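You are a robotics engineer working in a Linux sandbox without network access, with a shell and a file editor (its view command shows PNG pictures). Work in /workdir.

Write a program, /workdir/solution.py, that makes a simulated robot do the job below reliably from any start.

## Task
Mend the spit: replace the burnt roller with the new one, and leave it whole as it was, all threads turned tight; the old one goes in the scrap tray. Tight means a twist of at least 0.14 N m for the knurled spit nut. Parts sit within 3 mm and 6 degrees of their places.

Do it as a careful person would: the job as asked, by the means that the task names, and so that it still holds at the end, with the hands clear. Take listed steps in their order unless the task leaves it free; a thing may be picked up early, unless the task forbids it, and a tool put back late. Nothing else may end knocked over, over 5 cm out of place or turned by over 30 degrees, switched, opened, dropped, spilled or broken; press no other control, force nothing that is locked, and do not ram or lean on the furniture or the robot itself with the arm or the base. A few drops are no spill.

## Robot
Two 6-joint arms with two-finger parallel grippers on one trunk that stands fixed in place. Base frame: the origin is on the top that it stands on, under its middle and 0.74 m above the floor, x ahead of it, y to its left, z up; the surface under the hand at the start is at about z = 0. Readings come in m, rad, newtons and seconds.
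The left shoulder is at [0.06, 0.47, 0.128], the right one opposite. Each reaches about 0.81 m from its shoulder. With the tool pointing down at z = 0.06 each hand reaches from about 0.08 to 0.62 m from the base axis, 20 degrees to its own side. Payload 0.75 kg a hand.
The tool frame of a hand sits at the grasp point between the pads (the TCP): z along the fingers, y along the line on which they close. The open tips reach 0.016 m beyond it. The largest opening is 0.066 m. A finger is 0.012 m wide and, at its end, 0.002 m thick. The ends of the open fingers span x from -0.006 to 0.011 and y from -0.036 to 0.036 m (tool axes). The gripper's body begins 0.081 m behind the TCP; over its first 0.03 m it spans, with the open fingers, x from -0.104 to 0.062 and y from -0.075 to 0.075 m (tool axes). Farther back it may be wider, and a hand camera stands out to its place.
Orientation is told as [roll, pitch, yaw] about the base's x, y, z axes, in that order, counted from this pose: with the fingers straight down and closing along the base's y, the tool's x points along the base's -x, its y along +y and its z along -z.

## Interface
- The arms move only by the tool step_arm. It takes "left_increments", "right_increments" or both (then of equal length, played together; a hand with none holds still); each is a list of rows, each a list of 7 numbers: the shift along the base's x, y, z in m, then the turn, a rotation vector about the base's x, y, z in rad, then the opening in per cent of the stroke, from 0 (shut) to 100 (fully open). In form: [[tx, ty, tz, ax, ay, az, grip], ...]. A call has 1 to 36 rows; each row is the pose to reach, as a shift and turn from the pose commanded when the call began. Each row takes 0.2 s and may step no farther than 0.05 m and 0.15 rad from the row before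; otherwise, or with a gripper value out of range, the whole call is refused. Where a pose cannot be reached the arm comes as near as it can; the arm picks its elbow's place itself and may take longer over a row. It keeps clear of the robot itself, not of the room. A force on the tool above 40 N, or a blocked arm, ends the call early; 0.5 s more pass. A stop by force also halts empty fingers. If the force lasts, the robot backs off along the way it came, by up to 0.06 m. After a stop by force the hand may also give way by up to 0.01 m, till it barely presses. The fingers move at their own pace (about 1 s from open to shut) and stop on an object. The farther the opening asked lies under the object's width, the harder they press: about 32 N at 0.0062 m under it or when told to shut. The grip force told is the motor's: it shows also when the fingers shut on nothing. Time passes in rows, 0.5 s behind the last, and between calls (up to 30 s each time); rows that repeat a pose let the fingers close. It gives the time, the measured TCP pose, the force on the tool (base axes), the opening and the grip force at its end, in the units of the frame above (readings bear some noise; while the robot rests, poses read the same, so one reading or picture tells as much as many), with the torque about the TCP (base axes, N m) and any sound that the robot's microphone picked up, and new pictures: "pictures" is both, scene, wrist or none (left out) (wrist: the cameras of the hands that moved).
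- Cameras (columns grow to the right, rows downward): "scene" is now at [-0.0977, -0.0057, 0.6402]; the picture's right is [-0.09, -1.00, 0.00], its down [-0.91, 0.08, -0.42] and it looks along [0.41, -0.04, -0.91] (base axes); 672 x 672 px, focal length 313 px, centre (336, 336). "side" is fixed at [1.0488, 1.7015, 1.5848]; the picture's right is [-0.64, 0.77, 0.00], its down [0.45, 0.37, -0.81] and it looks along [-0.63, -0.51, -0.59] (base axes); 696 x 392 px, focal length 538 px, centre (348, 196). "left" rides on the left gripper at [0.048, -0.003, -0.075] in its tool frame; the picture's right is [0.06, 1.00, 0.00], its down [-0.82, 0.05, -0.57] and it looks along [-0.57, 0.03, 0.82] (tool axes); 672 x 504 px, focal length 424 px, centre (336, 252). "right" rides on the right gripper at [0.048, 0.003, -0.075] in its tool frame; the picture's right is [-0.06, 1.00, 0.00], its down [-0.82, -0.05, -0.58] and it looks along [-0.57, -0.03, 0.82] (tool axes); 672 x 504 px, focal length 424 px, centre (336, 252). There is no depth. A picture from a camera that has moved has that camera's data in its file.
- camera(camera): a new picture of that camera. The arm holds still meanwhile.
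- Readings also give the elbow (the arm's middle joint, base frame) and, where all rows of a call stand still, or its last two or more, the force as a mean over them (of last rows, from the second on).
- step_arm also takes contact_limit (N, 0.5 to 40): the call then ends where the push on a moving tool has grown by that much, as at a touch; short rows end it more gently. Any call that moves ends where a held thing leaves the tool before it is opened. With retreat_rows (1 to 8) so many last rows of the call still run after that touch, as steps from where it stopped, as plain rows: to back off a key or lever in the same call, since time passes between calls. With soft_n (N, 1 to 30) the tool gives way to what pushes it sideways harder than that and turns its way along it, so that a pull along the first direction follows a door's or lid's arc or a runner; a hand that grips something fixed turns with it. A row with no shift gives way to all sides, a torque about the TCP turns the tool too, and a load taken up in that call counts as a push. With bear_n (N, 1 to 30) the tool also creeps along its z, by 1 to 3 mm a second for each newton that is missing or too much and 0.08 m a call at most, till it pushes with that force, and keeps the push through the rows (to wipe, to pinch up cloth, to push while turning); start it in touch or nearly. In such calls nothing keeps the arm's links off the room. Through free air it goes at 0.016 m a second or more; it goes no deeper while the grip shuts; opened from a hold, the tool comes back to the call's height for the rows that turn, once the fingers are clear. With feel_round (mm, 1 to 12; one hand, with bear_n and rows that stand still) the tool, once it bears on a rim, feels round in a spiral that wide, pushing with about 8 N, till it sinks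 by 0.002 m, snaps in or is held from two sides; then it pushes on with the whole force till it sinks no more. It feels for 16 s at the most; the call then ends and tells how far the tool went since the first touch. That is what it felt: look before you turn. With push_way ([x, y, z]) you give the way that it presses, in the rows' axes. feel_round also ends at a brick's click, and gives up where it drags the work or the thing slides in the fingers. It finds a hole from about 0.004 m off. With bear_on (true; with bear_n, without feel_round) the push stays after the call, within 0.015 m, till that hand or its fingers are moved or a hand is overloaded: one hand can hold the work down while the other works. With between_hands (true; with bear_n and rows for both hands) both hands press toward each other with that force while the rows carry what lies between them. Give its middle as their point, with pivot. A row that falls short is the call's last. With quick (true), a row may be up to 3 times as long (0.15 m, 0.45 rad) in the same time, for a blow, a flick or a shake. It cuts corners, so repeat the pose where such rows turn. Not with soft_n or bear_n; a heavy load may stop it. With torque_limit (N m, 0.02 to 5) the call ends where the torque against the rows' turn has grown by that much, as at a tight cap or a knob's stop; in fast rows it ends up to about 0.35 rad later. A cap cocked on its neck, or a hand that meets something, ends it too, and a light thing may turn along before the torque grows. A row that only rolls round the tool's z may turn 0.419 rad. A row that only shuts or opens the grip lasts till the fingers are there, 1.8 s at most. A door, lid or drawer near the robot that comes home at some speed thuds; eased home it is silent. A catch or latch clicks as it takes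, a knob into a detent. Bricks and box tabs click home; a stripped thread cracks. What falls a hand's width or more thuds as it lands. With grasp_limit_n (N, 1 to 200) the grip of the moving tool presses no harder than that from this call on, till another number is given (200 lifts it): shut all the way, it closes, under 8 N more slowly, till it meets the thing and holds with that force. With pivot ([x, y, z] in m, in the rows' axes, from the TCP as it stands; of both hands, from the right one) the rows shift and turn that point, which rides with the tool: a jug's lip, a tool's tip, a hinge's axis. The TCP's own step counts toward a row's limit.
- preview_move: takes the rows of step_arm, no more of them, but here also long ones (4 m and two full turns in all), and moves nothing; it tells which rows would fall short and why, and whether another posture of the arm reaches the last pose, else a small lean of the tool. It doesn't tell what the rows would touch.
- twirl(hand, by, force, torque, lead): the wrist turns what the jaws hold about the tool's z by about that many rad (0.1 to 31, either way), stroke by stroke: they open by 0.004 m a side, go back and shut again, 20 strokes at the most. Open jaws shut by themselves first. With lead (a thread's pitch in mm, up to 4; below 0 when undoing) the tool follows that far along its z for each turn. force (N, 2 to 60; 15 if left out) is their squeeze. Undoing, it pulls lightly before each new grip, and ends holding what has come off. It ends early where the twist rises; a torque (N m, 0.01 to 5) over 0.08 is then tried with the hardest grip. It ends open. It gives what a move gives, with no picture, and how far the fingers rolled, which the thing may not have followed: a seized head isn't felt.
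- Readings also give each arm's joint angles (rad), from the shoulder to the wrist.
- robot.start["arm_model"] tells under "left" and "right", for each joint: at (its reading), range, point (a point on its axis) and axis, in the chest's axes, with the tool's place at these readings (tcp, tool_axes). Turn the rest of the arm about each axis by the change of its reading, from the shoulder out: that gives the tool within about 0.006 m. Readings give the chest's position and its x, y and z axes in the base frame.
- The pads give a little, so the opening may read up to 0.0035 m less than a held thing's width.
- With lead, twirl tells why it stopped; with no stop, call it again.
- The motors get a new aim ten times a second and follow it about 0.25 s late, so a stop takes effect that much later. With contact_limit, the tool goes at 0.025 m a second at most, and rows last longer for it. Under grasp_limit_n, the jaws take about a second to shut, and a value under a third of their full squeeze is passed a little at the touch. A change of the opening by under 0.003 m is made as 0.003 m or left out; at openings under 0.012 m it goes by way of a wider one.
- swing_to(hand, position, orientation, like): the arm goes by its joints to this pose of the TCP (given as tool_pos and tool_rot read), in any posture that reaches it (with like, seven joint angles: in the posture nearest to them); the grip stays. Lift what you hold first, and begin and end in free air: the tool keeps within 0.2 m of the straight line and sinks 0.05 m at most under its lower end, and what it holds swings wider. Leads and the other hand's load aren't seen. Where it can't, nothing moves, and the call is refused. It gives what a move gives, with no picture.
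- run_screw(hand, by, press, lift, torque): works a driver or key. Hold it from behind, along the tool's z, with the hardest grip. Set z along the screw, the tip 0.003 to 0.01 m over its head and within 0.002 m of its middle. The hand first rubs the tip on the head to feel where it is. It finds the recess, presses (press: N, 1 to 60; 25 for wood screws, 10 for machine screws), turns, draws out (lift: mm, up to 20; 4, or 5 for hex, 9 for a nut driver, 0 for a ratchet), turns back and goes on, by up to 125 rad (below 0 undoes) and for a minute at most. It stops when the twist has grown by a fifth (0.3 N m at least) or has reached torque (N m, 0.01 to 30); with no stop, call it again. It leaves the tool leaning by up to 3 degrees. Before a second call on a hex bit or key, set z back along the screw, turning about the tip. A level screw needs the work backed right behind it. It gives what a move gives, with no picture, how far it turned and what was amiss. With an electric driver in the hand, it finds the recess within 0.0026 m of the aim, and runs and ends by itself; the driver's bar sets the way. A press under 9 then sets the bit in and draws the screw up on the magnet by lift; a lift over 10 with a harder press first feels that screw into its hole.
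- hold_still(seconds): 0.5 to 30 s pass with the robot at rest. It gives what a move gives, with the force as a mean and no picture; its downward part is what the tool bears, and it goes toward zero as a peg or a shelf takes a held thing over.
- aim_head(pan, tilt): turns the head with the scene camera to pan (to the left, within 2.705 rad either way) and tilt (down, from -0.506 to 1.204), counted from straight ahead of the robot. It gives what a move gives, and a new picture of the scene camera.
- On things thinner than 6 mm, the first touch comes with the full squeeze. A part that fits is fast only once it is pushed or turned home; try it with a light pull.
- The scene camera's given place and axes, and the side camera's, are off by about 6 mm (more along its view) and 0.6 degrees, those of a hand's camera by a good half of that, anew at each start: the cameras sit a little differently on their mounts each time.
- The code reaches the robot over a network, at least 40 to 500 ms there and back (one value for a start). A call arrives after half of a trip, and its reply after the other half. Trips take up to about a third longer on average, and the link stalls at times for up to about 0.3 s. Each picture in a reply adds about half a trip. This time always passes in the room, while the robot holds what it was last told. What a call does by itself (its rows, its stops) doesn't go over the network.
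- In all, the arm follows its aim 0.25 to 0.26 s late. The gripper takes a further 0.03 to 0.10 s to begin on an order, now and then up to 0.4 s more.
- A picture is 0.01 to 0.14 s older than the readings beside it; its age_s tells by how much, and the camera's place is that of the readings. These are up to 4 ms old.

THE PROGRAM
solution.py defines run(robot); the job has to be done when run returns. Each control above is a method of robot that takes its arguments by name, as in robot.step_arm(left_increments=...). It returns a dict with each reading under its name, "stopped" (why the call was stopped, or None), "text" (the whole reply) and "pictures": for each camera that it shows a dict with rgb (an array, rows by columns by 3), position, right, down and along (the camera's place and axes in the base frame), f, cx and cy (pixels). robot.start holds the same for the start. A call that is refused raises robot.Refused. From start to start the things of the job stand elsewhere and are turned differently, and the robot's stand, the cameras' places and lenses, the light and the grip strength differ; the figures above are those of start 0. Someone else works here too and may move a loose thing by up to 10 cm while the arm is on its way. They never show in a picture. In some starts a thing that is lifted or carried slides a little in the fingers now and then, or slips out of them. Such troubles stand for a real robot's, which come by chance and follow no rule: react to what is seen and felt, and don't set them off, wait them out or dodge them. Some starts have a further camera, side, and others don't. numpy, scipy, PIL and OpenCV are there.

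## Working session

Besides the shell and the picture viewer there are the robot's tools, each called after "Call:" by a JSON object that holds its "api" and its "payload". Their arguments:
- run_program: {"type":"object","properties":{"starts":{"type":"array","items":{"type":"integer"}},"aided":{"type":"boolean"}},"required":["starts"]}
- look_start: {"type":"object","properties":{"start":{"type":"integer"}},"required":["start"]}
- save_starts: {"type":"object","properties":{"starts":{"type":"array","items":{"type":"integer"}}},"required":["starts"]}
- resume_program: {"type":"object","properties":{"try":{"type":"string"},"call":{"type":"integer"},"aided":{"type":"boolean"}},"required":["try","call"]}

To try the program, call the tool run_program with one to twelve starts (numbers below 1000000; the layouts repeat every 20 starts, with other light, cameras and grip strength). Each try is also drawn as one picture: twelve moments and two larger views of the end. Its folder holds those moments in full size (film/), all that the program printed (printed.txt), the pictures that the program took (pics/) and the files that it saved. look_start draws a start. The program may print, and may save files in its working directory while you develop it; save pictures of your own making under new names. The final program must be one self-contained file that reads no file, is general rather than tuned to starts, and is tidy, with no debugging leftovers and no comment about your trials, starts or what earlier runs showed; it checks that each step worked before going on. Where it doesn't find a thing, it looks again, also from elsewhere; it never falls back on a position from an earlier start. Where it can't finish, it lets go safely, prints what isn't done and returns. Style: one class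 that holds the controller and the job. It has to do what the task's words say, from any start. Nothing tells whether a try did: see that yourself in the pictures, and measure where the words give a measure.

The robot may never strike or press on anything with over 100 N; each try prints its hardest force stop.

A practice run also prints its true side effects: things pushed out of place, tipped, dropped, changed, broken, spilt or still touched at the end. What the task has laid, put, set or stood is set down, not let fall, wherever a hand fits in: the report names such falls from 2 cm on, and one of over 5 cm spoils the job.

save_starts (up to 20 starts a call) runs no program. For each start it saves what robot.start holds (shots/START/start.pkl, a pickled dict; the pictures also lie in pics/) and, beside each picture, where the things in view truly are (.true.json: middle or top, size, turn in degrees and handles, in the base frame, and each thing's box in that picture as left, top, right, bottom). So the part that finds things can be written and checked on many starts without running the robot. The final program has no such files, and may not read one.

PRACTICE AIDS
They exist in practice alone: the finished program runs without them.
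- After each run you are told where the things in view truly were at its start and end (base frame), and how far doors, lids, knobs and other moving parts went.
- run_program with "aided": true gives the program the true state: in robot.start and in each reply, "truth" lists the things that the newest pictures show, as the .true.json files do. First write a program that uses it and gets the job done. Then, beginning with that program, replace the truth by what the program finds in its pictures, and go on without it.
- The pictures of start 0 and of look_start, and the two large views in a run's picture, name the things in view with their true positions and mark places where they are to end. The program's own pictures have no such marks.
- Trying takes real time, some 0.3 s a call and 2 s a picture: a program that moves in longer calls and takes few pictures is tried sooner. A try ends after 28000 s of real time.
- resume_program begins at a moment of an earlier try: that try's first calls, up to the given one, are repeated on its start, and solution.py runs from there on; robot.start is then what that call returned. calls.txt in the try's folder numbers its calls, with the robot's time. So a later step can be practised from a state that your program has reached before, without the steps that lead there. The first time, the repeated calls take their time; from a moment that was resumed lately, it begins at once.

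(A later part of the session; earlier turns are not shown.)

```bash
cd /workdir; ls; ls dev runs; wc -l dev/*.py; cat dev/base.py dev/kin.py
```

```text
dev
pics
runs
shots
solution.py
start0
v
dev:
base.py
e1.py
e10.py
e11.py
e12.py
e13.py
e14.py
e15.py
e2.py
e3.py
e4.py
e5.py
e6.py
e7.py
e8.py
e9.py
f5.pkl
kin.py
m7.py
mk.sh
mos.py
ov.py
servo.py
shapes.py
t1.py
t2.py
t3.py
t4.py
t5.py
t6.py
t7.py
t8.py
true.py
vis.py

runs:
002_start0
003_start0
004_start0
005_start7
006_start7
007_start7
008_start7
009_start7
010_start7
011_start7
012_start1
012_start21
012_start27
012_start3
012_start5
012_start7
013_start7
014_start7
015_start7
016_start7
017_start27
017_start47
017_start7
   51 dev/base.py
   27 dev/e1.py
   22 dev/e10.py
   14 dev/e11.py
   23 dev/e12.py
   27 dev/e13.py
   39 dev/e14.py
   18 dev/e15.py
   24 dev/e2.py
   20 dev/e3.py
   20 dev/e4.py
   15 dev/e5.py
   26 dev/e6.py
   10 dev/e7.py
   10 dev/e8.py
   16 dev/e9.py
   23 dev/kin.py
    1 dev/m7.py
   16 dev/mos.py
   22 dev/ov.py
   41 dev/servo.py
   40 dev/shapes.py
   26 dev/t1.py
   43 dev/t2.py
   24 dev/t3.py
   10 dev/t4.py
   28 dev/t5.py
   33 dev/t6.py
   28 dev/t7.py
   16 dev/t8.py
   37 dev/true.py
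  122 dev/vis.py
  872 total
import pickle, time
import numpy as np
from scipy.spatial.transform import Rotation as Rot
np.set_printoptions(precision=4, suppress=True, linewidth=200)
R0 = np.diag([-1.0, 1.0, -1.0])
def rpy2R(r): return Rot.from_euler('xyz', r).as_matrix() @ R0
def R2rpy(R): return Rot.from_matrix(R @ R0.T).as_euler('xyz')
def rv(v): return Rot.from_rotvec(v).as_matrix()
def log(R): return Rot.from_matrix(R).as_rotvec()
def down(yaw, lean=0.0): return rv([0,0,yaw]) @ rv([0,-lean,0]) @ R0
SH = {'left': np.array([0.06,0.47,0.128]), 'right': np.array([0.06,-0.47,0.128])}
class Dev:
    def __init__(s, robot):
        s.robot = robot; s.r = robot.start; s.logs = [('start', {}, robot.start)]
        s.cmd = {h: s.pose(h) for h in SH}
        s.grip = {h: 100.0 for h in SH}
        s.verbose = False
    def pose(s, h): return np.array(s.r[h+'_tool_pos']), rpy2R(s.r[h+'_tool_rot'])
    def call(s, name, **k):
        r = getattr(s.robot, name)(**k)
        s.logs.append((name, k, r))
        if name!='preview_move':
            s.r = {**s.r, **r}
        if s.verbose: print('##', len(s.logs)-1, name, r['text'])
        return r
    def save(s): pickle.dump(s.logs, open('log.pkl','wb'))
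    def show(s, h, tag=''):
        p,R = s.pose(h); c,C = s.cmd[h]
        print(f"[{len(s.logs)-1}] t={s.r['time_s']} {tag} {h} p={p} err_mm={(p-c)*1e3} rerr_deg={np.degrees(log(R@C.T)).round(2)} F={s.r[h+'_force']} T={s.r[h+'_ft_torque']} w={s.r[h+'_gripper_width']} gf={s.r[h+'_grasp_force']} stop={s.r['stopped']}")
    def go(s, h, p=None, R=None, grip=None, step=0.03, astep=0.12, hold=0, **k):
        c,C = s.cmd[h]
        p = c if p is None else np.array(p,float); R = C if R is None else R
        if grip is not None: s.grip[h] = grip
        d = p-c; w = log(R@C.T)
        n = int(max(1, np.ceil(np.linalg.norm(d)/step), np.ceil(np.linalg.norm(w)/astep)))
        assert n+hold <= 36
        rows = [[*(d*i/n), *(w*i/n), s.grip[h]] for i in list(range(1,n+1))+[n]*hold]
        rows = [[float(x) for x in r] for r in rows]
        r = s.call('step_arm', **{h+'_increments': rows}, **k)
        s.cmd[h] = (p,R)
        return r
    def truth(s, r=None):
        return {t['name']: t for t in (r or s.r).get('truth', [])}
    def mv(s, h, p=None, R=None, grip=None, step=0.03, astep=0.12, hold=0, **k):
        c,C = s.pose(h)
        p = c if p is None else np.array(p,float); R = C if R is None else R
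        s.cmd[h]=(c,C)
        r = s.go(h,p,R,grip,step,astep,hold,**k)
        for l in r['text'].split('\n'):
            if 'out of reach' in l: print('   !!',l)
        return r
import numpy as np
from vis import rv, log
J6=[0,1,3,4,5,6]
class Kin:
    def __init__(s, m, chest):
        s.at=np.array(m['at'])[J6]; s.pt=np.array(m['point'])[J6]+chest; s.ax=np.array(m['axis'])[J6]; s.ax/=np.linalg.norm(s.ax,axis=1,keepdims=True)
        s.tcp=np.array(m['tcp'])+chest; U,_,V=np.linalg.svd(np.array(m['tool_axes']).T); s.R=U@V
    def fk(s,q,full=False):
        R=np.eye(3); t=np.zeros(3); A=[];P=[]
        for a,p,d in zip(s.ax,s.pt,q-s.at):
            A.append(R@a); P.append(R@p+t)
            Rj=rv(a*d); t=R@(p-Rj@p)+t; R=R@Rj
        if full: return R@s.tcp+t, R@s.R, np.array(A), np.array(P)
        return R@s.tcp+t, R@s.R
    def ik(s,p,R,q,it=30):
        q=q.copy()
        for _ in range(it):
            p1,R1,A,P=s.fk(q,True)
            e=np.r_[p-p1,0.2*log(R@R1.T)]
            if np.linalg.norm(e)<1e-6: break
            J=np.r_[np.cross(A,p1-P).T,0.2*A.T]
            dq=np.linalg.solve(J.T@J+1e-6*np.eye(6),J.T@e); q+=dq*min(1,0.4/np.abs(dq).max())
        return q
```

```bash
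cd /workdir; cat dev/vis.py dev/shapes.py
```

```text
import numpy as np, cv2
from scipy.spatial.transform import Rotation as Rot
def rv(v): return Rot.from_rotvec(v).as_matrix()
def log(R): return Rot.from_matrix(R).as_rotvec()
class View:
    def __init__(s, pic):
        s.rgb = pic['rgb']; s.pos = np.array(pic['position'], float)
        U,_,V = np.linalg.svd(np.array([pic['right'],pic['down'],pic['along']]).T); s.R = U@V
        s.f = pic['f']; s.c = np.array([pic['cx'],pic['cy']])-0.5
        s.h, s.w = s.rgb.shape[:2]
        lab = cv2.cvtColor(s.rgb.astype(np.float32)/255, cv2.COLOR_RGB2Lab)
        s.lab = cv2.GaussianBlur(lab, (0,0), 0.8)
        s.gx = cv2.Sobel(s.lab, cv2.CV_32F, 1, 0, ksize=3)/8; s.gy = cv2.Sobel(s.lab, cv2.CV_32F, 0, 1, ksize=3)/8
        s.free = np.ones((s.h,s.w), np.uint8)
    def project(s, X):
        Y = (X-s.pos)@s.R
        return s.c + s.f*Y[...,:2]/np.maximum(Y[...,2:],1e-3)
    def ray(s, uv):
        uv=np.asarray(uv,float)
        d = np.concatenate([(uv-s.c)/s.f, np.ones(uv.shape[:-1]+(1,))],-1)@s.R.T
        return d/np.linalg.norm(d,axis=-1,keepdims=True)
    def sample(s, im, uv):
        return cv2.remap(im, uv[...,0].astype(np.float32), uv[...,1].astype(np.float32), cv2.INTER_LINEAR, borderMode=cv2.BORDER_CONSTANT)
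    def usable(s, uv, m=3):
        ok = (uv[:,0]>m)&(uv[:,0]<s.w-1-m)&(uv[:,1]>m)&(uv[:,1]<s.h-1-m)
        i = np.clip(uv.round().astype(int),0,[s.w-1,s.h-1])
        return ok & (s.free[i[:,1],i[:,0]]>0)

def hidden(P, eye, cones, shrink=2e-4):
    d = eye-P; out = np.zeros(len(P), bool)
    dz = np.where(np.abs(d[:,2])<1e-9, 1e-9, d[:,2])
    for z0,z1,r0,r1 in cones:
        ta,tb = (z0+shrink/2-P[:,2])/dz, (z1-shrink/2-P[:,2])/dz
        lo,hi = np.maximum(np.minimum(ta,tb),0), np.minimum(np.maximum(ta,tb),1)
        k = (r1-r0)/(z1-z0); ra = r0-shrink+k*(P[:,2]-z0); rb = k*dz
        a = d[:,0]**2+d[:,1]**2-rb**2; b = P[:,0]*d[:,0]+P[:,1]*d[:,1]-ra*rb; c = P[:,0]**2+P[:,1]**2-ra**2
        tm = np.clip(-b/np.where(np.abs(a)<1e-12,1e-12,a),lo,hi)
        f = np.min([a*t*t+2*b*t+c for t in (lo,hi,tm)],0)
        out |= (lo<hi)&(f<0)
    return out

def outline(shape, eye, f, gap=5.0):
    P,T,G = [],[],[]
    def px(z): return f/np.linalg.norm(eye-[0,0,z])
    g=0
    for r,z in shape['rims']:
        n = int(np.clip(2*np.pi*r*px(z)/gap,10,90)); a = (np.arange(n)+.5)*2*np.pi/n
        P.append(np.stack([r*np.cos(a),r*np.sin(a),z+0*a],1)); T.append(np.stack([-np.sin(a),np.cos(a),0*a],1)); G+= [g]*n; g+=1
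    D = np.hypot(*eye[:2]); az = np.arctan2(eye[1],eye[0])
    for z0,z1,r0,r1 in shape['sides']:
        rc = r0+(r1-r0)*(eye[2]-z0)/(z1-z0)
        if abs(rc)<D:
            for sg in (1,-1):
                a = az+sg*np.arccos(rc/D); e=np.array([np.cos(a),np.sin(a),0])
                A,B = r0*e+[0,0,z0], r1*e+[0,0,z1]
                n = int(np.clip(np.linalg.norm(np.cross(B-A,(eye-A)/np.linalg.norm(eye-A)))*px(z0)/gap,1,30)); t=((np.arange(n)+.5)/n)[:,None]
                P.append(A+t*(B-A)); T.append(np.tile(sg*(B-A)/np.linalg.norm(B-A),(n,1))); G+=[g]*n
        g+=1
    for A,B in shape.get('lines',[]):
        A,B=np.array(A),np.array(B)
        n = int(np.clip(np.linalg.norm(B-A)*px(A[2])/gap,2,40)); t=((np.arange(n)+.5)/n)[:,None]
        P.append(A+t*(B-A)); T.append(np.tile((B-A)/np.linalg.norm(B-A),(n,1))); G+=[g]*n; g+=1
    P,T,G = np.concatenate(P),np.concatenate(T),np.array(G)
    ok = ~hidden(P,eye,shape['cones'])
    return P[ok],T[ok],G[ok]

def edges_in(view, shape, o, Q, gap=5.0):
    P,T,G = outline(shape, (view.pos-o)@Q, view.f, gap)
    X = P@Q.T+o; uv = view.project(X); t = view.project(X+1e-4*T@Q.T)-uv
    n = np.stack([t[:,1],-t[:,0]],1); n/=np.maximum(np.linalg.norm(n,axis=1,keepdims=True),1e-9)
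    return P,uv,n,G

def strength(view, uv, n):
    g = view.sample(view.gx,uv)*n[...,:1]+view.sample(view.gy,uv)*n[...,1:]
    return np.linalg.norm(g,axis=-1)

def match(view, uv, n, W):
    k = np.arange(-W,W+.1,0.5)
    S = strength(view, uv[:,None]+k[None,:,None]*n[:,None], n[:,None])
    peak = (S[:,1:-1]>=S[:,:-2])&(S[:,1:-1]>S[:,2:])
    sc = np.where(peak, S[:,1:-1]/(S[:,1:-1]+4)*np.exp(-.5*(k[1:-1]/(0.7*W))**2), 0)
    j = sc.argmax(1)+1; i=np.arange(len(uv))
    a,b,c = S[i,j-1],S[i,j],S[i,j+1]
    off = k[j]+0.5*np.clip(0.5*(a-c)/np.minimum(a-2*b+c,-1e-6),-.5,.5)
    return off, np.where(sc.max(1)>0,b,0)

def search(view, shape, o, Q, reach, step=2):
    P,uv,n,G = edges_in(view,shape,o,Q,8)
    k = np.arange(-reach,reach+1,step); sh = np.stack(np.meshgrid(k,k),-1).reshape(-1,2)
    S = strength(view, uv[None]+sh[:,None], n[None])
    S = S/(S+4)*view.sample(view.free, uv[None]+sh[:,None])
    sc = cv2.GaussianBlur(S.mean(1).reshape(len(k),-1),(0,0),0.8).ravel()
    b = sh[sc.argmax()]; c = uv.mean(0)
    w = np.cross(view.ray(c),view.ray(c+b)); Rm = rv(w)
    return view.pos+Rm@(o-view.pos), Rm@Q, sc.max()

def refine(view, shape, o, Q, widths=(8,6,4,3,2,2), sp=0.02, sr=0.1, pivot=np.zeros(3)):
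    o0,Q0 = o.copy(),Q.copy()
    for W in widths:
        P,uv,n,G = edges_in(view,shape,o,Q)
        ok = view.usable(uv); P,uv,n,G = P[ok],uv[ok],n[ok],G[ok]
        off,st = match(view,uv,n,W)
        tgt = uv+off[:,None]*n; base = st**2/(st**2+2.0**2)
        for it in range(4):
            X = P@Q.T+o; Y=(X-view.pos)@view.R; res = ((tgt-view.project(X))*n).sum(1)
            J = (view.f/Y[:,2:]*np.concatenate([n,-(n*Y[:,:2]).sum(1,keepdims=True)/Y[:,2:]],1))@view.R.T
            c = o+Q@pivot
            A = np.concatenate([J,np.cross(X-c,J)],1)
            w = base/(1+(res/(0.3*W))**2)**2
            pri = np.array([sp]*3+[sr]*3)**-2.0*4
            e = np.concatenate([o0+Q0@pivot-c, log(Q0@Q.T)])
            H = A.T@(A*w[:,None])+np.diag(pri)
            dx = np.linalg.solve(H, A.T@(w*res)+pri*e)
            Q = rv(dx[3:])@Q; o = c+dx[:3]-Q@pivot
    good = (np.abs(res)<1.0)&(st>1.5)
    return o,Q,dict(frac=good.mean(), n=len(good), rms=np.sqrt((w*res**2).sum()/w.sum()), P=P,G=G,tgt=tgt,nrm=n,w=w,res=res,good=good,H=H)

def draw(view, shape, o, Q, info=None, z=2, im=None):
    im = cv2.resize(view.rgb,None,fx=z,fy=z,interpolation=cv2.INTER_CUBIC) if im is None else im
    P,uv,n,G = edges_in(view,shape,o,Q,4)
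    for p in uv: cv2.circle(im,tuple((((p+.5)*z-.5)*8).astype(int).tolist()),6,(0,255,0),-1,cv2.LINE_AA,3)
    return im
def spit_shape(top):
    """top: number of stack parts on: large, mid, small, disc, nut, cap"""
    h=.068; zt=.014; c=np.array([(h,h),(-h,h),(-h,-h),(h,-h)])
    cones=[(.090,.093,.03,.03)]; rims=[(.03,.093),(.0278,.093)]
    parts=[([(.093,.125,.0278,.0238)],[(.0238,.125)]),([(.125,.157,.0238,.020)],[(.020,.157)]),([(.157,.189,.020,.016)],[(.016,.189)]),
           ([(.189,.197,.017,.017)],[(.017,.189),(.017,.197)]),([(.2006,.2117,.0138,.0138)],[(.0138,.2006),(.0138,.2117)]),([(.2117,.230,.009,.009),(.230,.236,.009,.004)],[(.004,.236)])]
    for a,b in parts[:top]: cones+=a; rims+=b
    if top<6: cones.append((.212,.2245,.0025,.0025))
    lines=[((*(c[i]*.95+c[(i+1)%4]*.05),zt),(*(c[i]*.05+c[(i+1)%4]*.95),zt)) for i in range(4)]
    return dict(cones=cones+[(zt,.06,.024,.021)],rims=rims,sides=cones,lines=lines)
MOUNT=np.array([.0045775,.0011973-.0008,-.0003465-.001]); MROT=rv(np.radians([.3526,.1199,.013]))
def true_view(d,r=None):
    r=r or d.r; v=View(r['pictures'][d.h]); p,R=d.pose(d.h); pt,Rt=d.true()
    v.pos=pt+Rt@((v.pos-p)@R+MOUNT); v.R=Rt@MROT@R.T@v.R
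    w=r[d.h+'_gripper_width']
    for sg in (-1,1):
        y=w/2-.001
        P=np.array([[.0115,sg*y,.017],[-.002,sg*y,.017],[-.012,sg*y,-.05],[0.0,sg*(y+.06),-.05],[.018,sg*(y+.04),-.03]])
        cv2.fillPoly(v.free,[v.project(pt+P@Rt.T).astype(np.int32)],0)
    return v
def see_spit(d,top,z,tag=''):
    if d.h not in d.r['pictures']: d.pic()
    v=true_view(d); S=spit_shape(top); o,Q,sc=search(v,S,d.sp,rv([0,0,np.radians(5)]),16)
    o,Q,info=refine(v,S,o,Q,widths=(6,4,3,2,2),pivot=np.array([0,0,.2]))
    c=o+Q@[0,0,z]; p,R=d.true()
    print('     see',tag,(c*1e3).round(1),'axis',np.degrees(Q[:2,2]).round(1),'in tool',((c-p)@R*1e3).round(1),round(info['frac'],2))
    return c
def _s(cones,rims): return dict(cones=cones,sides=cones,rims=rims)
PART=dict(cap=_s([(0,.017,.009,.009),(.017,.023,.009,.004)],[(.009,0),(.004,.023)]),
 nut=_s([(.003,.014,.0137,.0137)],[(.0137,.003),(.0137,.014),(.0042,.014)]),
 disc=_s([(0,.008,.017,.017)],[(.017,0),(.017,.008),(.0055,.008)]),
 small=_s([(0,.032,.020,.016)],[(.020,0),(.016,.032),(.0045,.032)]),
 mid=_s([(0,.032,.0238,.020)],[(.0238,0),(.020,.032),(.0045,.032)]))
def see_part(d,name,o,reach=30,sr=.1):
    if d.h not in d.r['pictures']: d.pic()
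    v=true_view(d); S=PART[name]; o,Q,sc=search(v,S,np.array(o,float),np.eye(3),reach)
    o,Q,info=refine(v,S,o,np.eye(3),widths=(6,4,3,2,2),sr=sr)
    p,R=d.true()
    print('     part',name,(o*1e3).round(1),'axis',np.degrees(Q[:2,2]).round(1),'in tool',((o-p)@R*1e3).round(1),round(info['frac'],2))
    return o,Q
```

```bash
cd /workdir; cat dev/servo.py dev/m7.py dev/e15.py dev/e14.py dev/mos.py dev/true.py dev/mk.sh
```

```text
DEAD=np.array([2.5,17,8,4.5,2.5,2.5])*1e-3
class SDev(TDev):
    def init(s): s.lag=np.zeros(6)
    def joints(s,qs,grip=None,rest=False,**k):
        """qs: true joint angles per row"""
        q=s.q(); q0=q.copy(); lag=s.lag.copy(); c0,C0=s.K.fk(q+lag); rows=[]; w=np.zeros(3); way=np.zeros(6)
        grips=grip if isinstance(grip,list) else [s.grip[s.h] if grip is None else grip]*len(qs)
        for qt,g in zip(qs,grips):
            qt=qt-s.delta; moving=np.abs(qt-q)>7e-4
            lag=np.where(moving,DEAD*np.sign(qt-q),0 if rest else lag); way=np.where(moving,np.sign(qt-q),way); q=np.where(moving,qt,q)
            c,C=s.K.fk(q+lag); v=log(C@C0.T); a=np.linalg.norm(v)
            if a>1e-6: v=min((v*(1+2*np.pi*n/a) for n in (-1,0,1)),key=lambda u:np.linalg.norm(u-w))
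            w=v; rows.append([float(x) for x in (*(c-c0),*w,g)])
        s.grip[s.h]=grips[-1]
        r=s.call('step_arm',**{s.h+'_increments':rows},**k)
        q1=s.q(); s.lag=np.where(way*(q1-q0)>DEAD*.3+1e-3,lag,np.clip(q+lag-q1,-DEAD,DEAD))
        if r['stopped']: s.lag*=0
        return r
    def line(s,p=None,R=None,grip=None,step=.03,astep=.1,hold=0,**k):
        p0,R0_=s.true(); p=p0 if p is None else np.array(p,float); R=R0_ if R is None else R
        w=log(R@R0_.T); n=int(max(1,np.ceil(np.linalg.norm(p-p0)/step),np.ceil(np.linalg.norm(w)/astep)))
        q=s.q()+s.delta; qs=[]
        for i in range(1,n+1): q=s.K.ik(p0+(p-p0)*i/n,rv(w*i/n)@R0_,q); qs.append(q)
        return s.joints(qs+[q]*hold,grip,**k)
    def roll(s,to,step=.38,grip=None,**k):
        q=s.q()+s.delta; n=int(np.ceil(abs(to-q[5])/step))
        s.joints([q],rest=True) if np.abs(s.lag[:5]/DEAD[:5]).max()>.6 else None
        q=s.q()+s.delta
        return s.joints([np.r_[q[:5],q[5]+(to-q[5])*i/n] for i in range(1,n+1)],grip,**k)
    def squeeze(s,grip,**k): return s.joints([s.q()+s.delta],grip,rest=True,**k)
    def err(s,p,tag=''): print('      err',tag,((s.true()[0]-p)*1e3).round(1))
    def exact(s,p,R,tol=.001,n=3):
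        for i in range(n):
            if np.linalg.norm(s.true()[0]-p)<tol: break
            s.line(p,R); s.err(p)
def start7(robot):
    d=SDev(robot); d.init()
    d.setup('left',MODEL7,[0,0,0.128],np.radians([-1.4594,-0.1755,-0.1977,4.492,0.1547,0.7099]))
    d.sp=np.array([.2541,.0869,0]); d.az=np.arctan2(*(d.sp-SH['left'])[[1,0]]); d.u=np.array([np.cos(d.az),np.sin(d.az),0]); d.v=np.cross(Z,d.u)
    d.grip['left']=min(100,d.r['left_gripper_width']/.066*100) if d.r['left_grasp_force']<3 else 0
    return d
MODEL7 = {'at': [0.62483, -0.17279, 0.0, 1.27043, 0.00192, 2.05425, 0.62343], 'range': [[-3.05433, 3.05433], [-1.81514, 1.22173], [0.0, 0.0], [0.03491, 3.10669], [-3.05433, 3.05433], [-1.8326, 2.19911], [-3.05433, 3.05433]], 'point': [[0.06, 0.47, -0.048], [0.06, 0.47, 0.0], [0.06, 0.47, 0.0], [0.0657, 0.4659, 0.3058], [0.2101, 0.3617, 0.3969], [0.2823, 0.3096, 0.4425], [0.2813, 0.3101, 0.3378]], 'axis': [[0.0, 0.0, -1.0], [0.585, 0.811, 0.0], [0.0, 0.0, 0.0], [0.585, 0.811, 0.0], [-0.7219, 0.5208, -0.4557], [0.5857, 0.8105, -0.0016], [0.0094, -0.0047, 0.9999]], 'slides': [False, False, False, False, False, False, False], 'tcp': [0.2805, 0.3106, 0.2428], 'tool_axes': [[-1.0, 0.0015, 0.0086], [0.0016, 1.0, 0.0047], [-0.0086, 0.0047, -1.0]]}
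def run(robot):
    d=Dev(robot); h='right'; K=Kin(robot.start['arm_model'][h],np.array(robot.start['chest position'])); cmd=d.pose(h)
    q=K.ik(*cmd,np.array(d.r[h+'_joint angles'])[J6]); out=[]
    def go(qs):
        nonlocal cmd,q
        rows=[]
        for qt in qs:
            a,b=K.fk(q),K.fk(qt); n=max(1,int(np.ceil(np.linalg.norm(a[0]-b[0])/.035)),int(np.ceil(np.abs(qt-q).max()/.1)),int(np.ceil(np.linalg.norm(log(a[1]@b[1].T))/.1)))
            for i in range(1,n+1):
                p,R=K.fk(q+(qt-q)*i/n); rows.append([*map(float,p-cmd[0]),*map(float,log(R@cmd[1].T)),100.])
            way=np.sign(qt-q); q=qt
        d.call('step_arm',right_increments=rows); cmd=K.fk(q)
        qm=K.ik(*d.pose(h),q); out.append((q,way,q-qm)); print(q.round(2),way,((q-qm)*1e3).round(), [l for l in d.r['text'].split('\n') if 'reach' in l])
    for r,z in ((.25,.3),(.35,.3),(.45,.28),(.49,.23),(.45,.15),(.55,.08),(.45,.06),(.35,.06),(.25,.06),(.25,.18)):
        b=K.ik(np.array([.06+r*np.cos(.3),-.47+r*np.sin(.3),z]),down(.3),q)
        for s in ([1,1,-1,1,1,1],[-1,-1,1,-1,-1,-1],[1,1,1,1,-1,1],[-1,-1,-1,-1,1,-1]):
            go([b-np.array(s)*[.02,.05,.04,.02,.02,.02],b])
    pickle.dump(out,open('lags.pkl','wb'))
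def put(d,name,top,below,seat,off,R,sp):
    """below: foot of part under TCP"""
    d.line(sp+(.245+below)*Z,R,pictures='wrist'); p,Rt=d.true()
    o,Q=see_part(d,name,p+Rt@[.0035,0,below],12); foot=(o-p)@Rt
    c=see_spit(d,top,.226); t=c+off-R@foot
    d.line(t+.007*Z,R,step=.01); d.err(t+.007*Z); d.exact(t+.007*Z,R,tol=.0012,n=2); d.tr('spindle')
    d.line(t+(seat-.226-.006)*Z,R,step=.005,contact_limit=6,pictures='wrist'); d.st('down'); print('      foot z',(d.true()[0]+d.true()[1]@foot)[2])
def get(d,name,xy,z,dia,top,yaw=None):
    R=down(np.arctan2(xy[1]-.47,xy[0]-.06)); d.line([*xy,.27],R,grip=(dia+.02)/.066*100); d.line([*xy,z+.05],R,pictures='wrist')
    o,Q=see_part(d,name,[*xy,0],sr=.01); t=np.r_[o[:2],z]+R@[-.0035,0,0]
    d.line(t+.008*Z,R,step=.015); d.err(t+.008*Z); d.line(t,R,step=.01); d.err(t); d.exact(t,R,tol=.002,n=2)
    d.squeeze(0,grasp_limit_n=20); d.joints([d.q()+d.delta]*2); d.st('grip'); d.line(np.r_[t[:2],.27],R); return d.true()
def leave(d):
    d.squeeze(min(100,(d.r['left_gripper_width']+.016)/.066*100)); p,R=d.true(); d.line([*p[:2],.27],R)

def run(robot):
    d=start7(robot); d.grip['left']=0; d.sp=np.array([.2568,.0902,0]); R=down(d.az+2.9)
    try:
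        for i in range(7):
            d.squeeze(60); d.roll(2.9,quick=True,step=.44,pictures='wrist'); c=see_spit(d,4,.2168); t=c+R@[-.002,0,0]; d.err(t); d.exact(t,R,tol=.003,n=1)
            d.squeeze(0,grasp_limit_n=15); d.roll(-2.9,step=.4,torque_limit=.12); d.st('turn'); d.tr('nut','spindle','stand'); print(d.q()[5])
            if d.r['stopped']: break
        d.squeeze(60); d.roll(1.0,quick=True,step=.44,pictures='wrist'); R=down(d.az+1.0); c=see_spit(d,5,.2155); t=c+R@[-.003,0,0]; d.err(t); d.exact(t,R,tol=.002,n=2)
        d.squeeze(0,grasp_limit_n=200); d.tr('nut','spindle','stand')
        for lim in (.15,.2,.3,.45):
            d.roll(d.q()[5]-.5,step=.03,torque_limit=lim); d.st('tighten'); d.tr('nut','spindle','stand'); print(d.q()[5])
        leave(d); d.roll(0); d.line(d.sp+.29*Z,down(d.az))
        xy=(.360,.102); R=down(d.az); d.line([.33,.17,.29],R); d.line([*xy,.07],R,grip=55,pictures='wrist')
        o,Q=see_part(d,'cap',[*xy,0],sr=.01); t=np.r_[o[:2],.021]+R@[-.0035,0,0]
        d.line(t+.008*Z,R,step=.015); d.line(t,R,step=.01); d.err(t); d.exact(t,R,tol=.002,n=2)
        d.squeeze(0,grasp_limit_n=200); d.st('grip'); d.line([*xy,.1],R); d.line([.33,.17,.29],R)
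        d.line(d.sp+.27*Z,R,pictures='wrist'); p,Rt=d.true()
        o,Q=see_part(d,'cap',p+Rt@[.0035,0,.021],12); foot=(o-p)@Rt
        c=see_spit(d,5,.226); t=c+.001*d.v-R@foot
        d.line(t+.005*Z,R,step=.01); d.err(t+.005*Z); d.exact(t+.005*Z,R,tol=.001,n=3); d.tr('spindle','cap')
        for i in range(7):
            d.rel([0,0,-.005],n=2,pictures='wrist'); d.st('push'); d.tr('cap')
    finally:
        d.save()
import sys, pickle
from PIL import Image, ImageDraw
def load(run): 
    import glob
    return pickle.load(open(glob.glob(f'/workdir/runs/{int(run):03d}_*/log.pkl')[0],'rb'))
def mosaic(ims, out='/workdir/v/a.png', cols=2, scale=1.0):
    ims=[(t,Image.fromarray(i) if not isinstance(i,Image.Image) else i) for t,i in ims]
    w=int(max(i.width for t,i in ims)*scale); h=int(max(i.height for t,i in ims)*scale)
    W=Image.new('RGB',(w*min(cols,len(ims)),h*((len(ims)+cols-1)//cols)))
    for k,(t,i) in enumerate(ims):
        i=i.resize((int(i.width*scale),int(i.height*scale)),Image.LANCZOS); ImageDraw.Draw(i).text((4,4),str(t),fill=(0,255,0))
        W.paste(i,((k%cols)*w,(k//cols)*h))
    W.save(out)
if __name__=='__main__':
    L=load(sys.argv[1]); cam=sys.argv[2]; idx=[int(x) for x in sys.argv[3].split(',')]
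    mosaic([(i,L[i][2]['pictures'][cam]['rgb']) for i in idx], cols=int(sys.argv[4]) if len(sys.argv)>4 else 2, scale=float(sys.argv[5]) if len(sys.argv)>5 else 1)
Z=np.array([0,0,1.])
class TDev(Dev):
    def setup(s,h,model,chest,delta):
        s.h=h; s.K=Kin(model,np.array(chest)); s.delta=delta
    def q(s):
        p,R=s.pose(s.h); return s.K.ik(p,R,np.array(s.r[s.h+'_joint angles'])[J6])
    def true(s): return s.K.fk(s.q()+s.delta)
    def reading_for(s,p,R): return s.K.fk(s.K.ik(p,R,s.q()+s.delta)-s.delta)
    def tmv(s,p=None,R=None,grip=None,**k):
        p0,R0_=s.true()
        pr,Rr=s.reading_for(p0 if p is None else np.array(p,float),R0_ if R is None else R)
        return s.mv(s.h,pr,Rr,grip,**k)
    def settle(s,p,R,tol=0.0007,n=8,quiet=False):
        for i in range(n):
            p0,R0_=s.true(); e=p-p0
            if not quiet: print('      settle',(e*1e3).round(1),np.degrees(log(R@R0_.T)).round(1))
            if np.linalg.norm(e)<tol: break
            s.tmv(p,R)
    def rel(s,dp=(0,0,0),dw=(0,0,0),n=1,grip=None,hold=0,**k):
        if grip is not None: s.grip[s.h]=grip
        rows=[[float(x) for x in (*(np.array(dp)*i/n),*(np.array(dw)*i/n),s.grip[s.h])] for i in list(range(1,n+1))+[n]*hold]
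        return s.call('step_arm',**{s.h+'_increments':rows},**k)
    def st(s,tag=''):
        h=s.h; p,R=s.true(); r=s.r
        extra=[l for l in r['text'].split('\n') if not l.startswith(('time_s','left_','right_','chest','head','left joints','right joints'))]
        print(f"[{len(s.logs)-1}] t={r['time_s']} {tag} p={(p*1e3).round(1)} z={np.degrees(R[:2,2]).round(1)} F={r[h+'_force']} T={r[h+'_ft_torque']} w={r[h+'_gripper_width']} gf={r[h+'_grasp_force']} {r['stopped']}",*extra)
    def tr(s,*names):
        T=s.truth()
        for n in names:
            for k,t in T.items():
                if n in k and 'tilt' in t: print('        ',k,t['centre'],'yaw',t['yaw'],'tilt',t['tilt'],t['foot_top_z'])
    def pic(s): return s.call('camera',camera=s.h)
def start7(robot):
    d=TDev(robot)
    d.setup('left',MODEL7,[0,0,0.128],np.radians([-1.4594,-0.1755,-0.1977,4.492,0.1547,0.7099]))
    d.sp=np.array([.2541,.0869,0]); d.az=np.arctan2(*(d.sp-SH['left'])[[1,0]]); d.u=np.array([np.cos(d.az),np.sin(d.az),0]); d.v=np.cross(Z,d.u)
    return d
cd /workdir; (cat dev/base.py dev/vis.py; grep -v '^from vis' dev/kin.py; cat dev/m7.py dev/true.py dev/servo.py dev/shapes.py dev/$1) > solution.py; date
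```

```bash
cd /workdir; cat runs/017_start7/printed.txt | head -60; head -20 runs/017_start27/printed.txt; cat start0/pics/000_scene.json; cat shots/0/pics/000_scene.true.json | head -c 5000
```

```text
[ 0.3  -0.33  1.67  0.    1.8  -0.  ] [ 1.  1. -1.  1.  1.  1.] [ -3.  13. -14.   7.   5.  -5.] []
[ 0.3  -0.33  1.67  0.    1.8  -0.  ] [-1. -1.  1. -1. -1. -1.] [ -8. -18.   7.  -2.  -5.  -3.] []
[ 0.3  -0.33  1.67  0.    1.8  -0.  ] [ 1.  1.  1.  1. -1.  1.] [ 2. 12. 12.  3. -7. -1.] []
[ 0.3  -0.33  1.67  0.    1.8  -0.  ] [-1. -1. -1. -1.  1. -1.] [ -6. -15. -13.  -3.   5.  -5.] []
[ 0.3  -0.    1.33  0.    1.81 -0.  ] [ 1.  1. -1.  1.  1.  1.] [  0.  10. -16.   9.   6.   1.] []
[ 0.3  -0.    1.33  0.    1.81 -0.  ] [-1. -1.  1. -1. -1. -1.] [ -1. -20.   7.  -5.  -5.   1.] []
[ 0.3  -0.    1.33  0.    1.81 -0.  ] [ 1.  1.  1.  1. -1.  1.] [ 1.  4.  2.  5.  3. -0.] []
[ 0.3  -0.    1.33  0.    1.81 -0.  ] [-1. -1. -1. -1.  1. -1.] [ -7. -22. -10.  -2.   4.  -6.] []
[ 0.3   0.37  0.88  0.    1.89 -0.  ] [ 1.  1. -1.  1.  1.  1.] [  2.   9. -23.   3.  12.   5.] []
[ 0.3   0.37  0.88  0.    1.89 -0.  ] [-1. -1.  1. -1. -1. -1.] [ -4. -23.  -5.  -4.   5.  -4.] []
[ 0.3   0.37  0.88  0.    1.89 -0.  ] [ 1.  1.  1.  1. -1.  1.] [ 1.  8. -7.  7.  8.  5.] []
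[ 0.3   0.37  0.88  0.    1.89 -0.  ] [-1. -1. -1. -1.  1. -1.] [ -6. -31. -26.   2.  12.  -4.] []
[ 0.3   0.51  0.83  0.    1.8  -0.  ] [ 1.  1. -1.  1.  1.  1.] [  1.   9. -23.   7.  10.  -0.] []
[ 0.3   0.51  0.83  0.    1.8  -0.  ] [-1. -1.  1. -1. -1. -1.] [ -6. -19.  -7.  -0.   3.  -4.] []
[ 0.3   0.51  0.83  0.    1.8  -0.  ] [ 1.  1.  1.  1. -1.  1.] [ 4. 10. -9. -0.  6.  4.] []
[ 0.3   0.51  0.83  0.    1.8  -0.  ] [-1. -1. -1. -1.  1. -1.] [ -4. -28. -31.  -0.  15.  -3.] []
[ 0.3   0.33  1.39 -0.    1.43 -0.  ] [ 1.  1. -1.  1.  1.  1.] [  2.   3. -20.   5.   9.   6.] []
[ 0.3   0.33  1.39 -0.    1.43 -0.  ] [-1. -1.  1. -1. -1. -1.] [ -4. -21.  -8.  -4.   5.  -6.] []
[ 0.3   0.33  1.39 -0.    1.43 -0.  ] [ 1.  1.  1.  1. -1.  1.] [-0. 10. -5.  7.  3. -1.] []
[ 0.3   0.33  1.39 -0.    1.43 -0.  ] [-1. -1. -1. -1.  1. -1.] [ -6. -29. -26.   2.  13.  -6.] []
[ 0.3   0.77  0.88 -0.    1.49 -0.  ] [ 1.  1. -1.  1.  1.  1.] [  1.  16. -40.   7.  21.   2.] []
[ 0.3   0.77  0.88 -0.    1.49 -0.  ] [-1. -1.  1. -1. -1. -1.] [ -5. -16. -16.  -0.   7.  -6.] []
[ 0.3   0.77  0.88 -0.    1.49 -0.  ] [ 1.  1.  1.  1. -1.  1.] [ -0.  10. -24.   4.  16.  -0.] []
[ 0.3   0.77  0.88 -0.    1.49 -0.  ] [-1. -1. -1. -1.  1. -1.] [ -4. -25. -51.  -2.  27.  -5.] []
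[ 0.3   0.41  1.57 -0.    1.16 -0.  ] [ 1.  1. -1.  1.  1.  1.] [ -1.   0. -24.  10.  12.  -5.] []
[ 0.3   0.41  1.57 -0.    1.16 -0.  ] [-1. -1.  1. -1. -1. -1.] [ -5. -19. -14.  -1.  10.  -2.] []
[ 0.3   0.41  1.57 -0.    1.16 -0.  ] [ 1.  1.  1.  1. -1.  1.] [  4.  13. -13.  -0.   8.   8.] []
[ 0.3   0.41  1.57 -0.    1.16 -0.  ] [-1. -1. -1. -1.  1. -1.] [ -6. -26. -29.  -0.  18.  -2.] []
[ 0.3   0.12  2.01 -0.    1.01 -0.  ] [ 1.  1. -1.  1.  1.  1.] [ -2.   6. -18.  11.  10.  -6.] []
[ 0.3   0.12  2.01 -0.    1.01 -0.  ] [-1. -1.  1. -1. -1. -1.] [ -6. -15.  -9.  -2.   8.  -5.] []
[ 0.3   0.12  2.01 -0.    1.01 -0.  ] [ 1.  1.  1.  1. -1.  1.] [ 2. 13. -3.  5.  1.  1.] []
[ 0.3   0.12  2.01 -0.    1.01 -0.  ] [-1. -1. -1. -1.  1. -1.] [ -7. -17. -26.  -3.  14.  -4.] []
[ 0.3  -0.18  2.37 -0.    0.95 -0.  ] [ 1.  1. -1.  1.  1.  1.] [  4.  17. -17.   2.   9.   6.] []
[ 0.3  -0.18  2.37 -0.    0.95 -0.  ] [-1. -1.  1. -1. -1. -1.] [-3. -9. -4. -5. -1. -6.] []
[ 0.3  -0.18  2.37 -0.    0.95 -0.  ] [ 1.  1.  1.  1. -1.  1.] [-1. 18.  2.  6. -6.  0.] []
[ 0.3  -0.18  2.37 -0.    0.95 -0.  ] [-1. -1. -1. -1.  1. -1.] [ -2. -11. -19.  -3.   5.  -2.] []
[ 0.3  -0.35  2.09 -0.    1.4  -0.  ] [ 1.  1. -1.  1.  1.  1.] [  1.  16. -15.   2.   2.   6.] []
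[ 0.3  -0.35  2.09 -0.    1.4  -0.  ] [-1. -1.  1. -1. -1. -1.] [ -9. -13.   3.  -1.  -4. -12.] []
[ 0.3  -0.35  2.09 -0.    1.4  -0.  ] [ 1.  1.  1.  1. -1.  1.] [-1. 18.  1.  5. -4.  0.] []
[ 0.3  -0.35  2.09 -0.    1.4  -0.  ] [-1. -1. -1. -1.  1. -1.] [-11. -13. -17.   1.   6.  -7.] []
[ 0.3  -0.33  1.67  0.    1.8  -0.  ] [ 1.  1. -1.  1.  1.  1.] [ -2.  12. -14.   7.   3.   1.] []
[ 0.3  -0.33  1.67  0.    1.8  -0.  ] [-1. -1.  1. -1. -1. -1.] [ -4. -17.   5.  -4.  -4.  -5.] []
[ 0.3  -0.33  1.67  0.    1.8  -0.  ] [ 1.  1.  1.  1. -1.  1.] [ 3. 14.  4.  2.  2.  5.] []
[ 0.3  -0.33  1.67  0.    1.8  -0.  ] [-1. -1. -1. -1.  1. -1.] [ -9. -20. -14.  -0.   7.  -9.] []
[ 0.3  -0.    1.33  0.    1.81 -0.  ] [ 1.  1. -1.  1.  1.  1.] [  2.  12. -20.   3.  11.   7.] []
[ 0.3  -0.    1.33  0.    1.81 -0.  ] [-1. -1.  1. -1. -1. -1.] [ -6. -22.   4.  -0.   0.  -4.] []
[ 0.3  -0.    1.33  0.    1.81 -0.  ] [ 1.  1.  1.  1. -1.  1.] [ 3. 10.  2.  3. -1.  1.] []
[ 0.3  -0.    1.33  0.    1.81 -0.  ] [-1. -1. -1. -1.  1. -1.] [ -7. -17. -19.  -2.   6.  -3.] []
[ 0.3   0.38  0.88  0.    1.89 -0.  ] [ 1.  1. -1.  1.  1.  1.] [  2.  15. -33.   2.  16.  -3.] []
[ 0.3   0.38  0.88  0.    1.89 -0.  ] [-1. -1.  1. -1. -1. -1.] [ -4. -19.  -6.  -2.   4.  -5.] []
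[ 0.3   0.38  0.88  0.    1.89 -0.  ] [ 1.  1.  1.  1. -1.  1.] [ 3. 11. -8. -0.  6.  3.] []
[ 0.3   0.38  0.88  0.    1.89 -0.  ] [-1. -1. -1. -1.  1. -1.] [ -6. -31. -21.  -0.  10.  -0.] []
[ 0.3   0.51  0.83  0.    1.8  -0.  ] [ 1.  1. -1.  1.  1.  1.] [  1.  12. -33.   5.  16.   7.] []
[ 0.3   0.51  0.83  0.    1.8  -0.  ] [-1. -1.  1. -1. -1. -1.] [ -4. -21. -13.  -5.   9.  -3.] []
[ 0.3   0.51  0.83  0.    1.8  -0.  ] [ 1.  1.  1.  1. -1.  1.] [ -0.   8. -19.   4.  13.   5.] []
[ 0.3   0.51  0.83  0.    1.8  -0.  ] [-1. -1. -1. -1.  1. -1.] [ -5. -24. -31.  -0.  13.  -3.] []
[ 0.3   0.33  1.39  0.    1.43 -0.  ] [ 1.  1. -1.  1.  1.  1.] [  1.   4. -24.   5.  15.   4.] []
[ 0.3   0.33  1.39  0.    1.43 -0.  ] [-1. -1.  1. -1. -1. -1.] [ -3. -20.  -6.  -0.   5.  -3.] []
[ 0.3   0.33  1.39  0.    1.43 -0.  ] [ 1.  1.  1.  1. -1.  1.] [ 3. 10. -6.  2.  6.  3.] []
[ 0.3   0.33  1.39  0.    1.43 -0.  ] [-1. -1. -1. -1.  1. -1.] [ -6. -27. -26.  -0.  11.  -8.] []
{"position": [-0.0977, -0.0057, 0.6402], "right": [-0.0912, -0.9958, 0.0], "down": [-0.9058, 0.083, -0.4155], "along": [0.4138, -0.0379, -0.9096], "f": 313.3, "cx": 336.0, "cy": 336.0, "age_s": 0.033}{"time_s": 0.0, "things": [{"name": "spit stand", "centre": [0.141, -0.096, 0.03], "size": [0.136, 0.136, 0.06], "yaw": 69.0, "tilt": 0, "foot_top_z": [0.0, 0.06], "box": [328, 317, 405, 392]}, {"name": "spit spindle", "centre": [0.141, -0.096, 0.121], "size": [0.06, 0.06, 0.21], "yaw": 69.0, "tilt": 0, "foot_top_z": [0.016, 0.226], "box": [356, 327, 387, 352]}, {"name": "large roller", "centre": [0.141, -0.096, 0.109], "size": [0.054, 0.054, 0.032], "yaw": 69.0, "tilt": 0, "foot_top_z": [0.093, 0.125], "box": [357, 328, 387, 351]}, {"name": "new roller", "centre": [0.124, 0.163, 0.026], "size": [0.046, 0.046, 0.032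], "yaw": 50.0, "tilt": 0, "foot_top_z": [0.01, 0.042], "box": [230, 356, 257, 382]}, {"name": "small roller", "centre": [0.141, -0.096, 0.173], "size": [0.039, 0.039, 0.032], "yaw": 69.0, "tilt": 0, "foot_top_z": [0.157, 0.189], "box": [364, 313, 388, 332]}, {"name": "end disc", "centre": [0.141, -0.096, 0.193], "size": [0.032, 0.034, 0.008], "yaw": 69.0, "tilt": 0, "foot_top_z": [0.189, 0.197], "box": [367, 303, 389, 322]}, {"name": "knurled spit nut", "centre": [0.141, -0.096, 0.205], "size": [0.027, 0.028, 0.014], "yaw": 69.0, "tilt": 0, "foot_top_z": [0.198, 0.212], "box": [370, 299, 389, 317]}, {"name": "spit end cap", "centre": [0.141, -0.096, 0.225], "size": [0.018, 0.018, 0.023], "yaw": 69.0, "tilt": 0, "foot_top_z": [0.213, 0.236], "box": [374, 294, 387, 310]}, {"name": "burnt roller", "centre": [0.141, -0.096, 0.141], "size": [0.046, 0.046, 0.032], "yaw": 69.0, "tilt": 0, "foot_top_z": [0.125, 0.157], "box": [360, 319, 387, 342]}, {"name": "cone spit scrap", "top": [0.27, 0.128, 0.004], "size": [0.144, 0.114], "yaw": 51.0}]}
```

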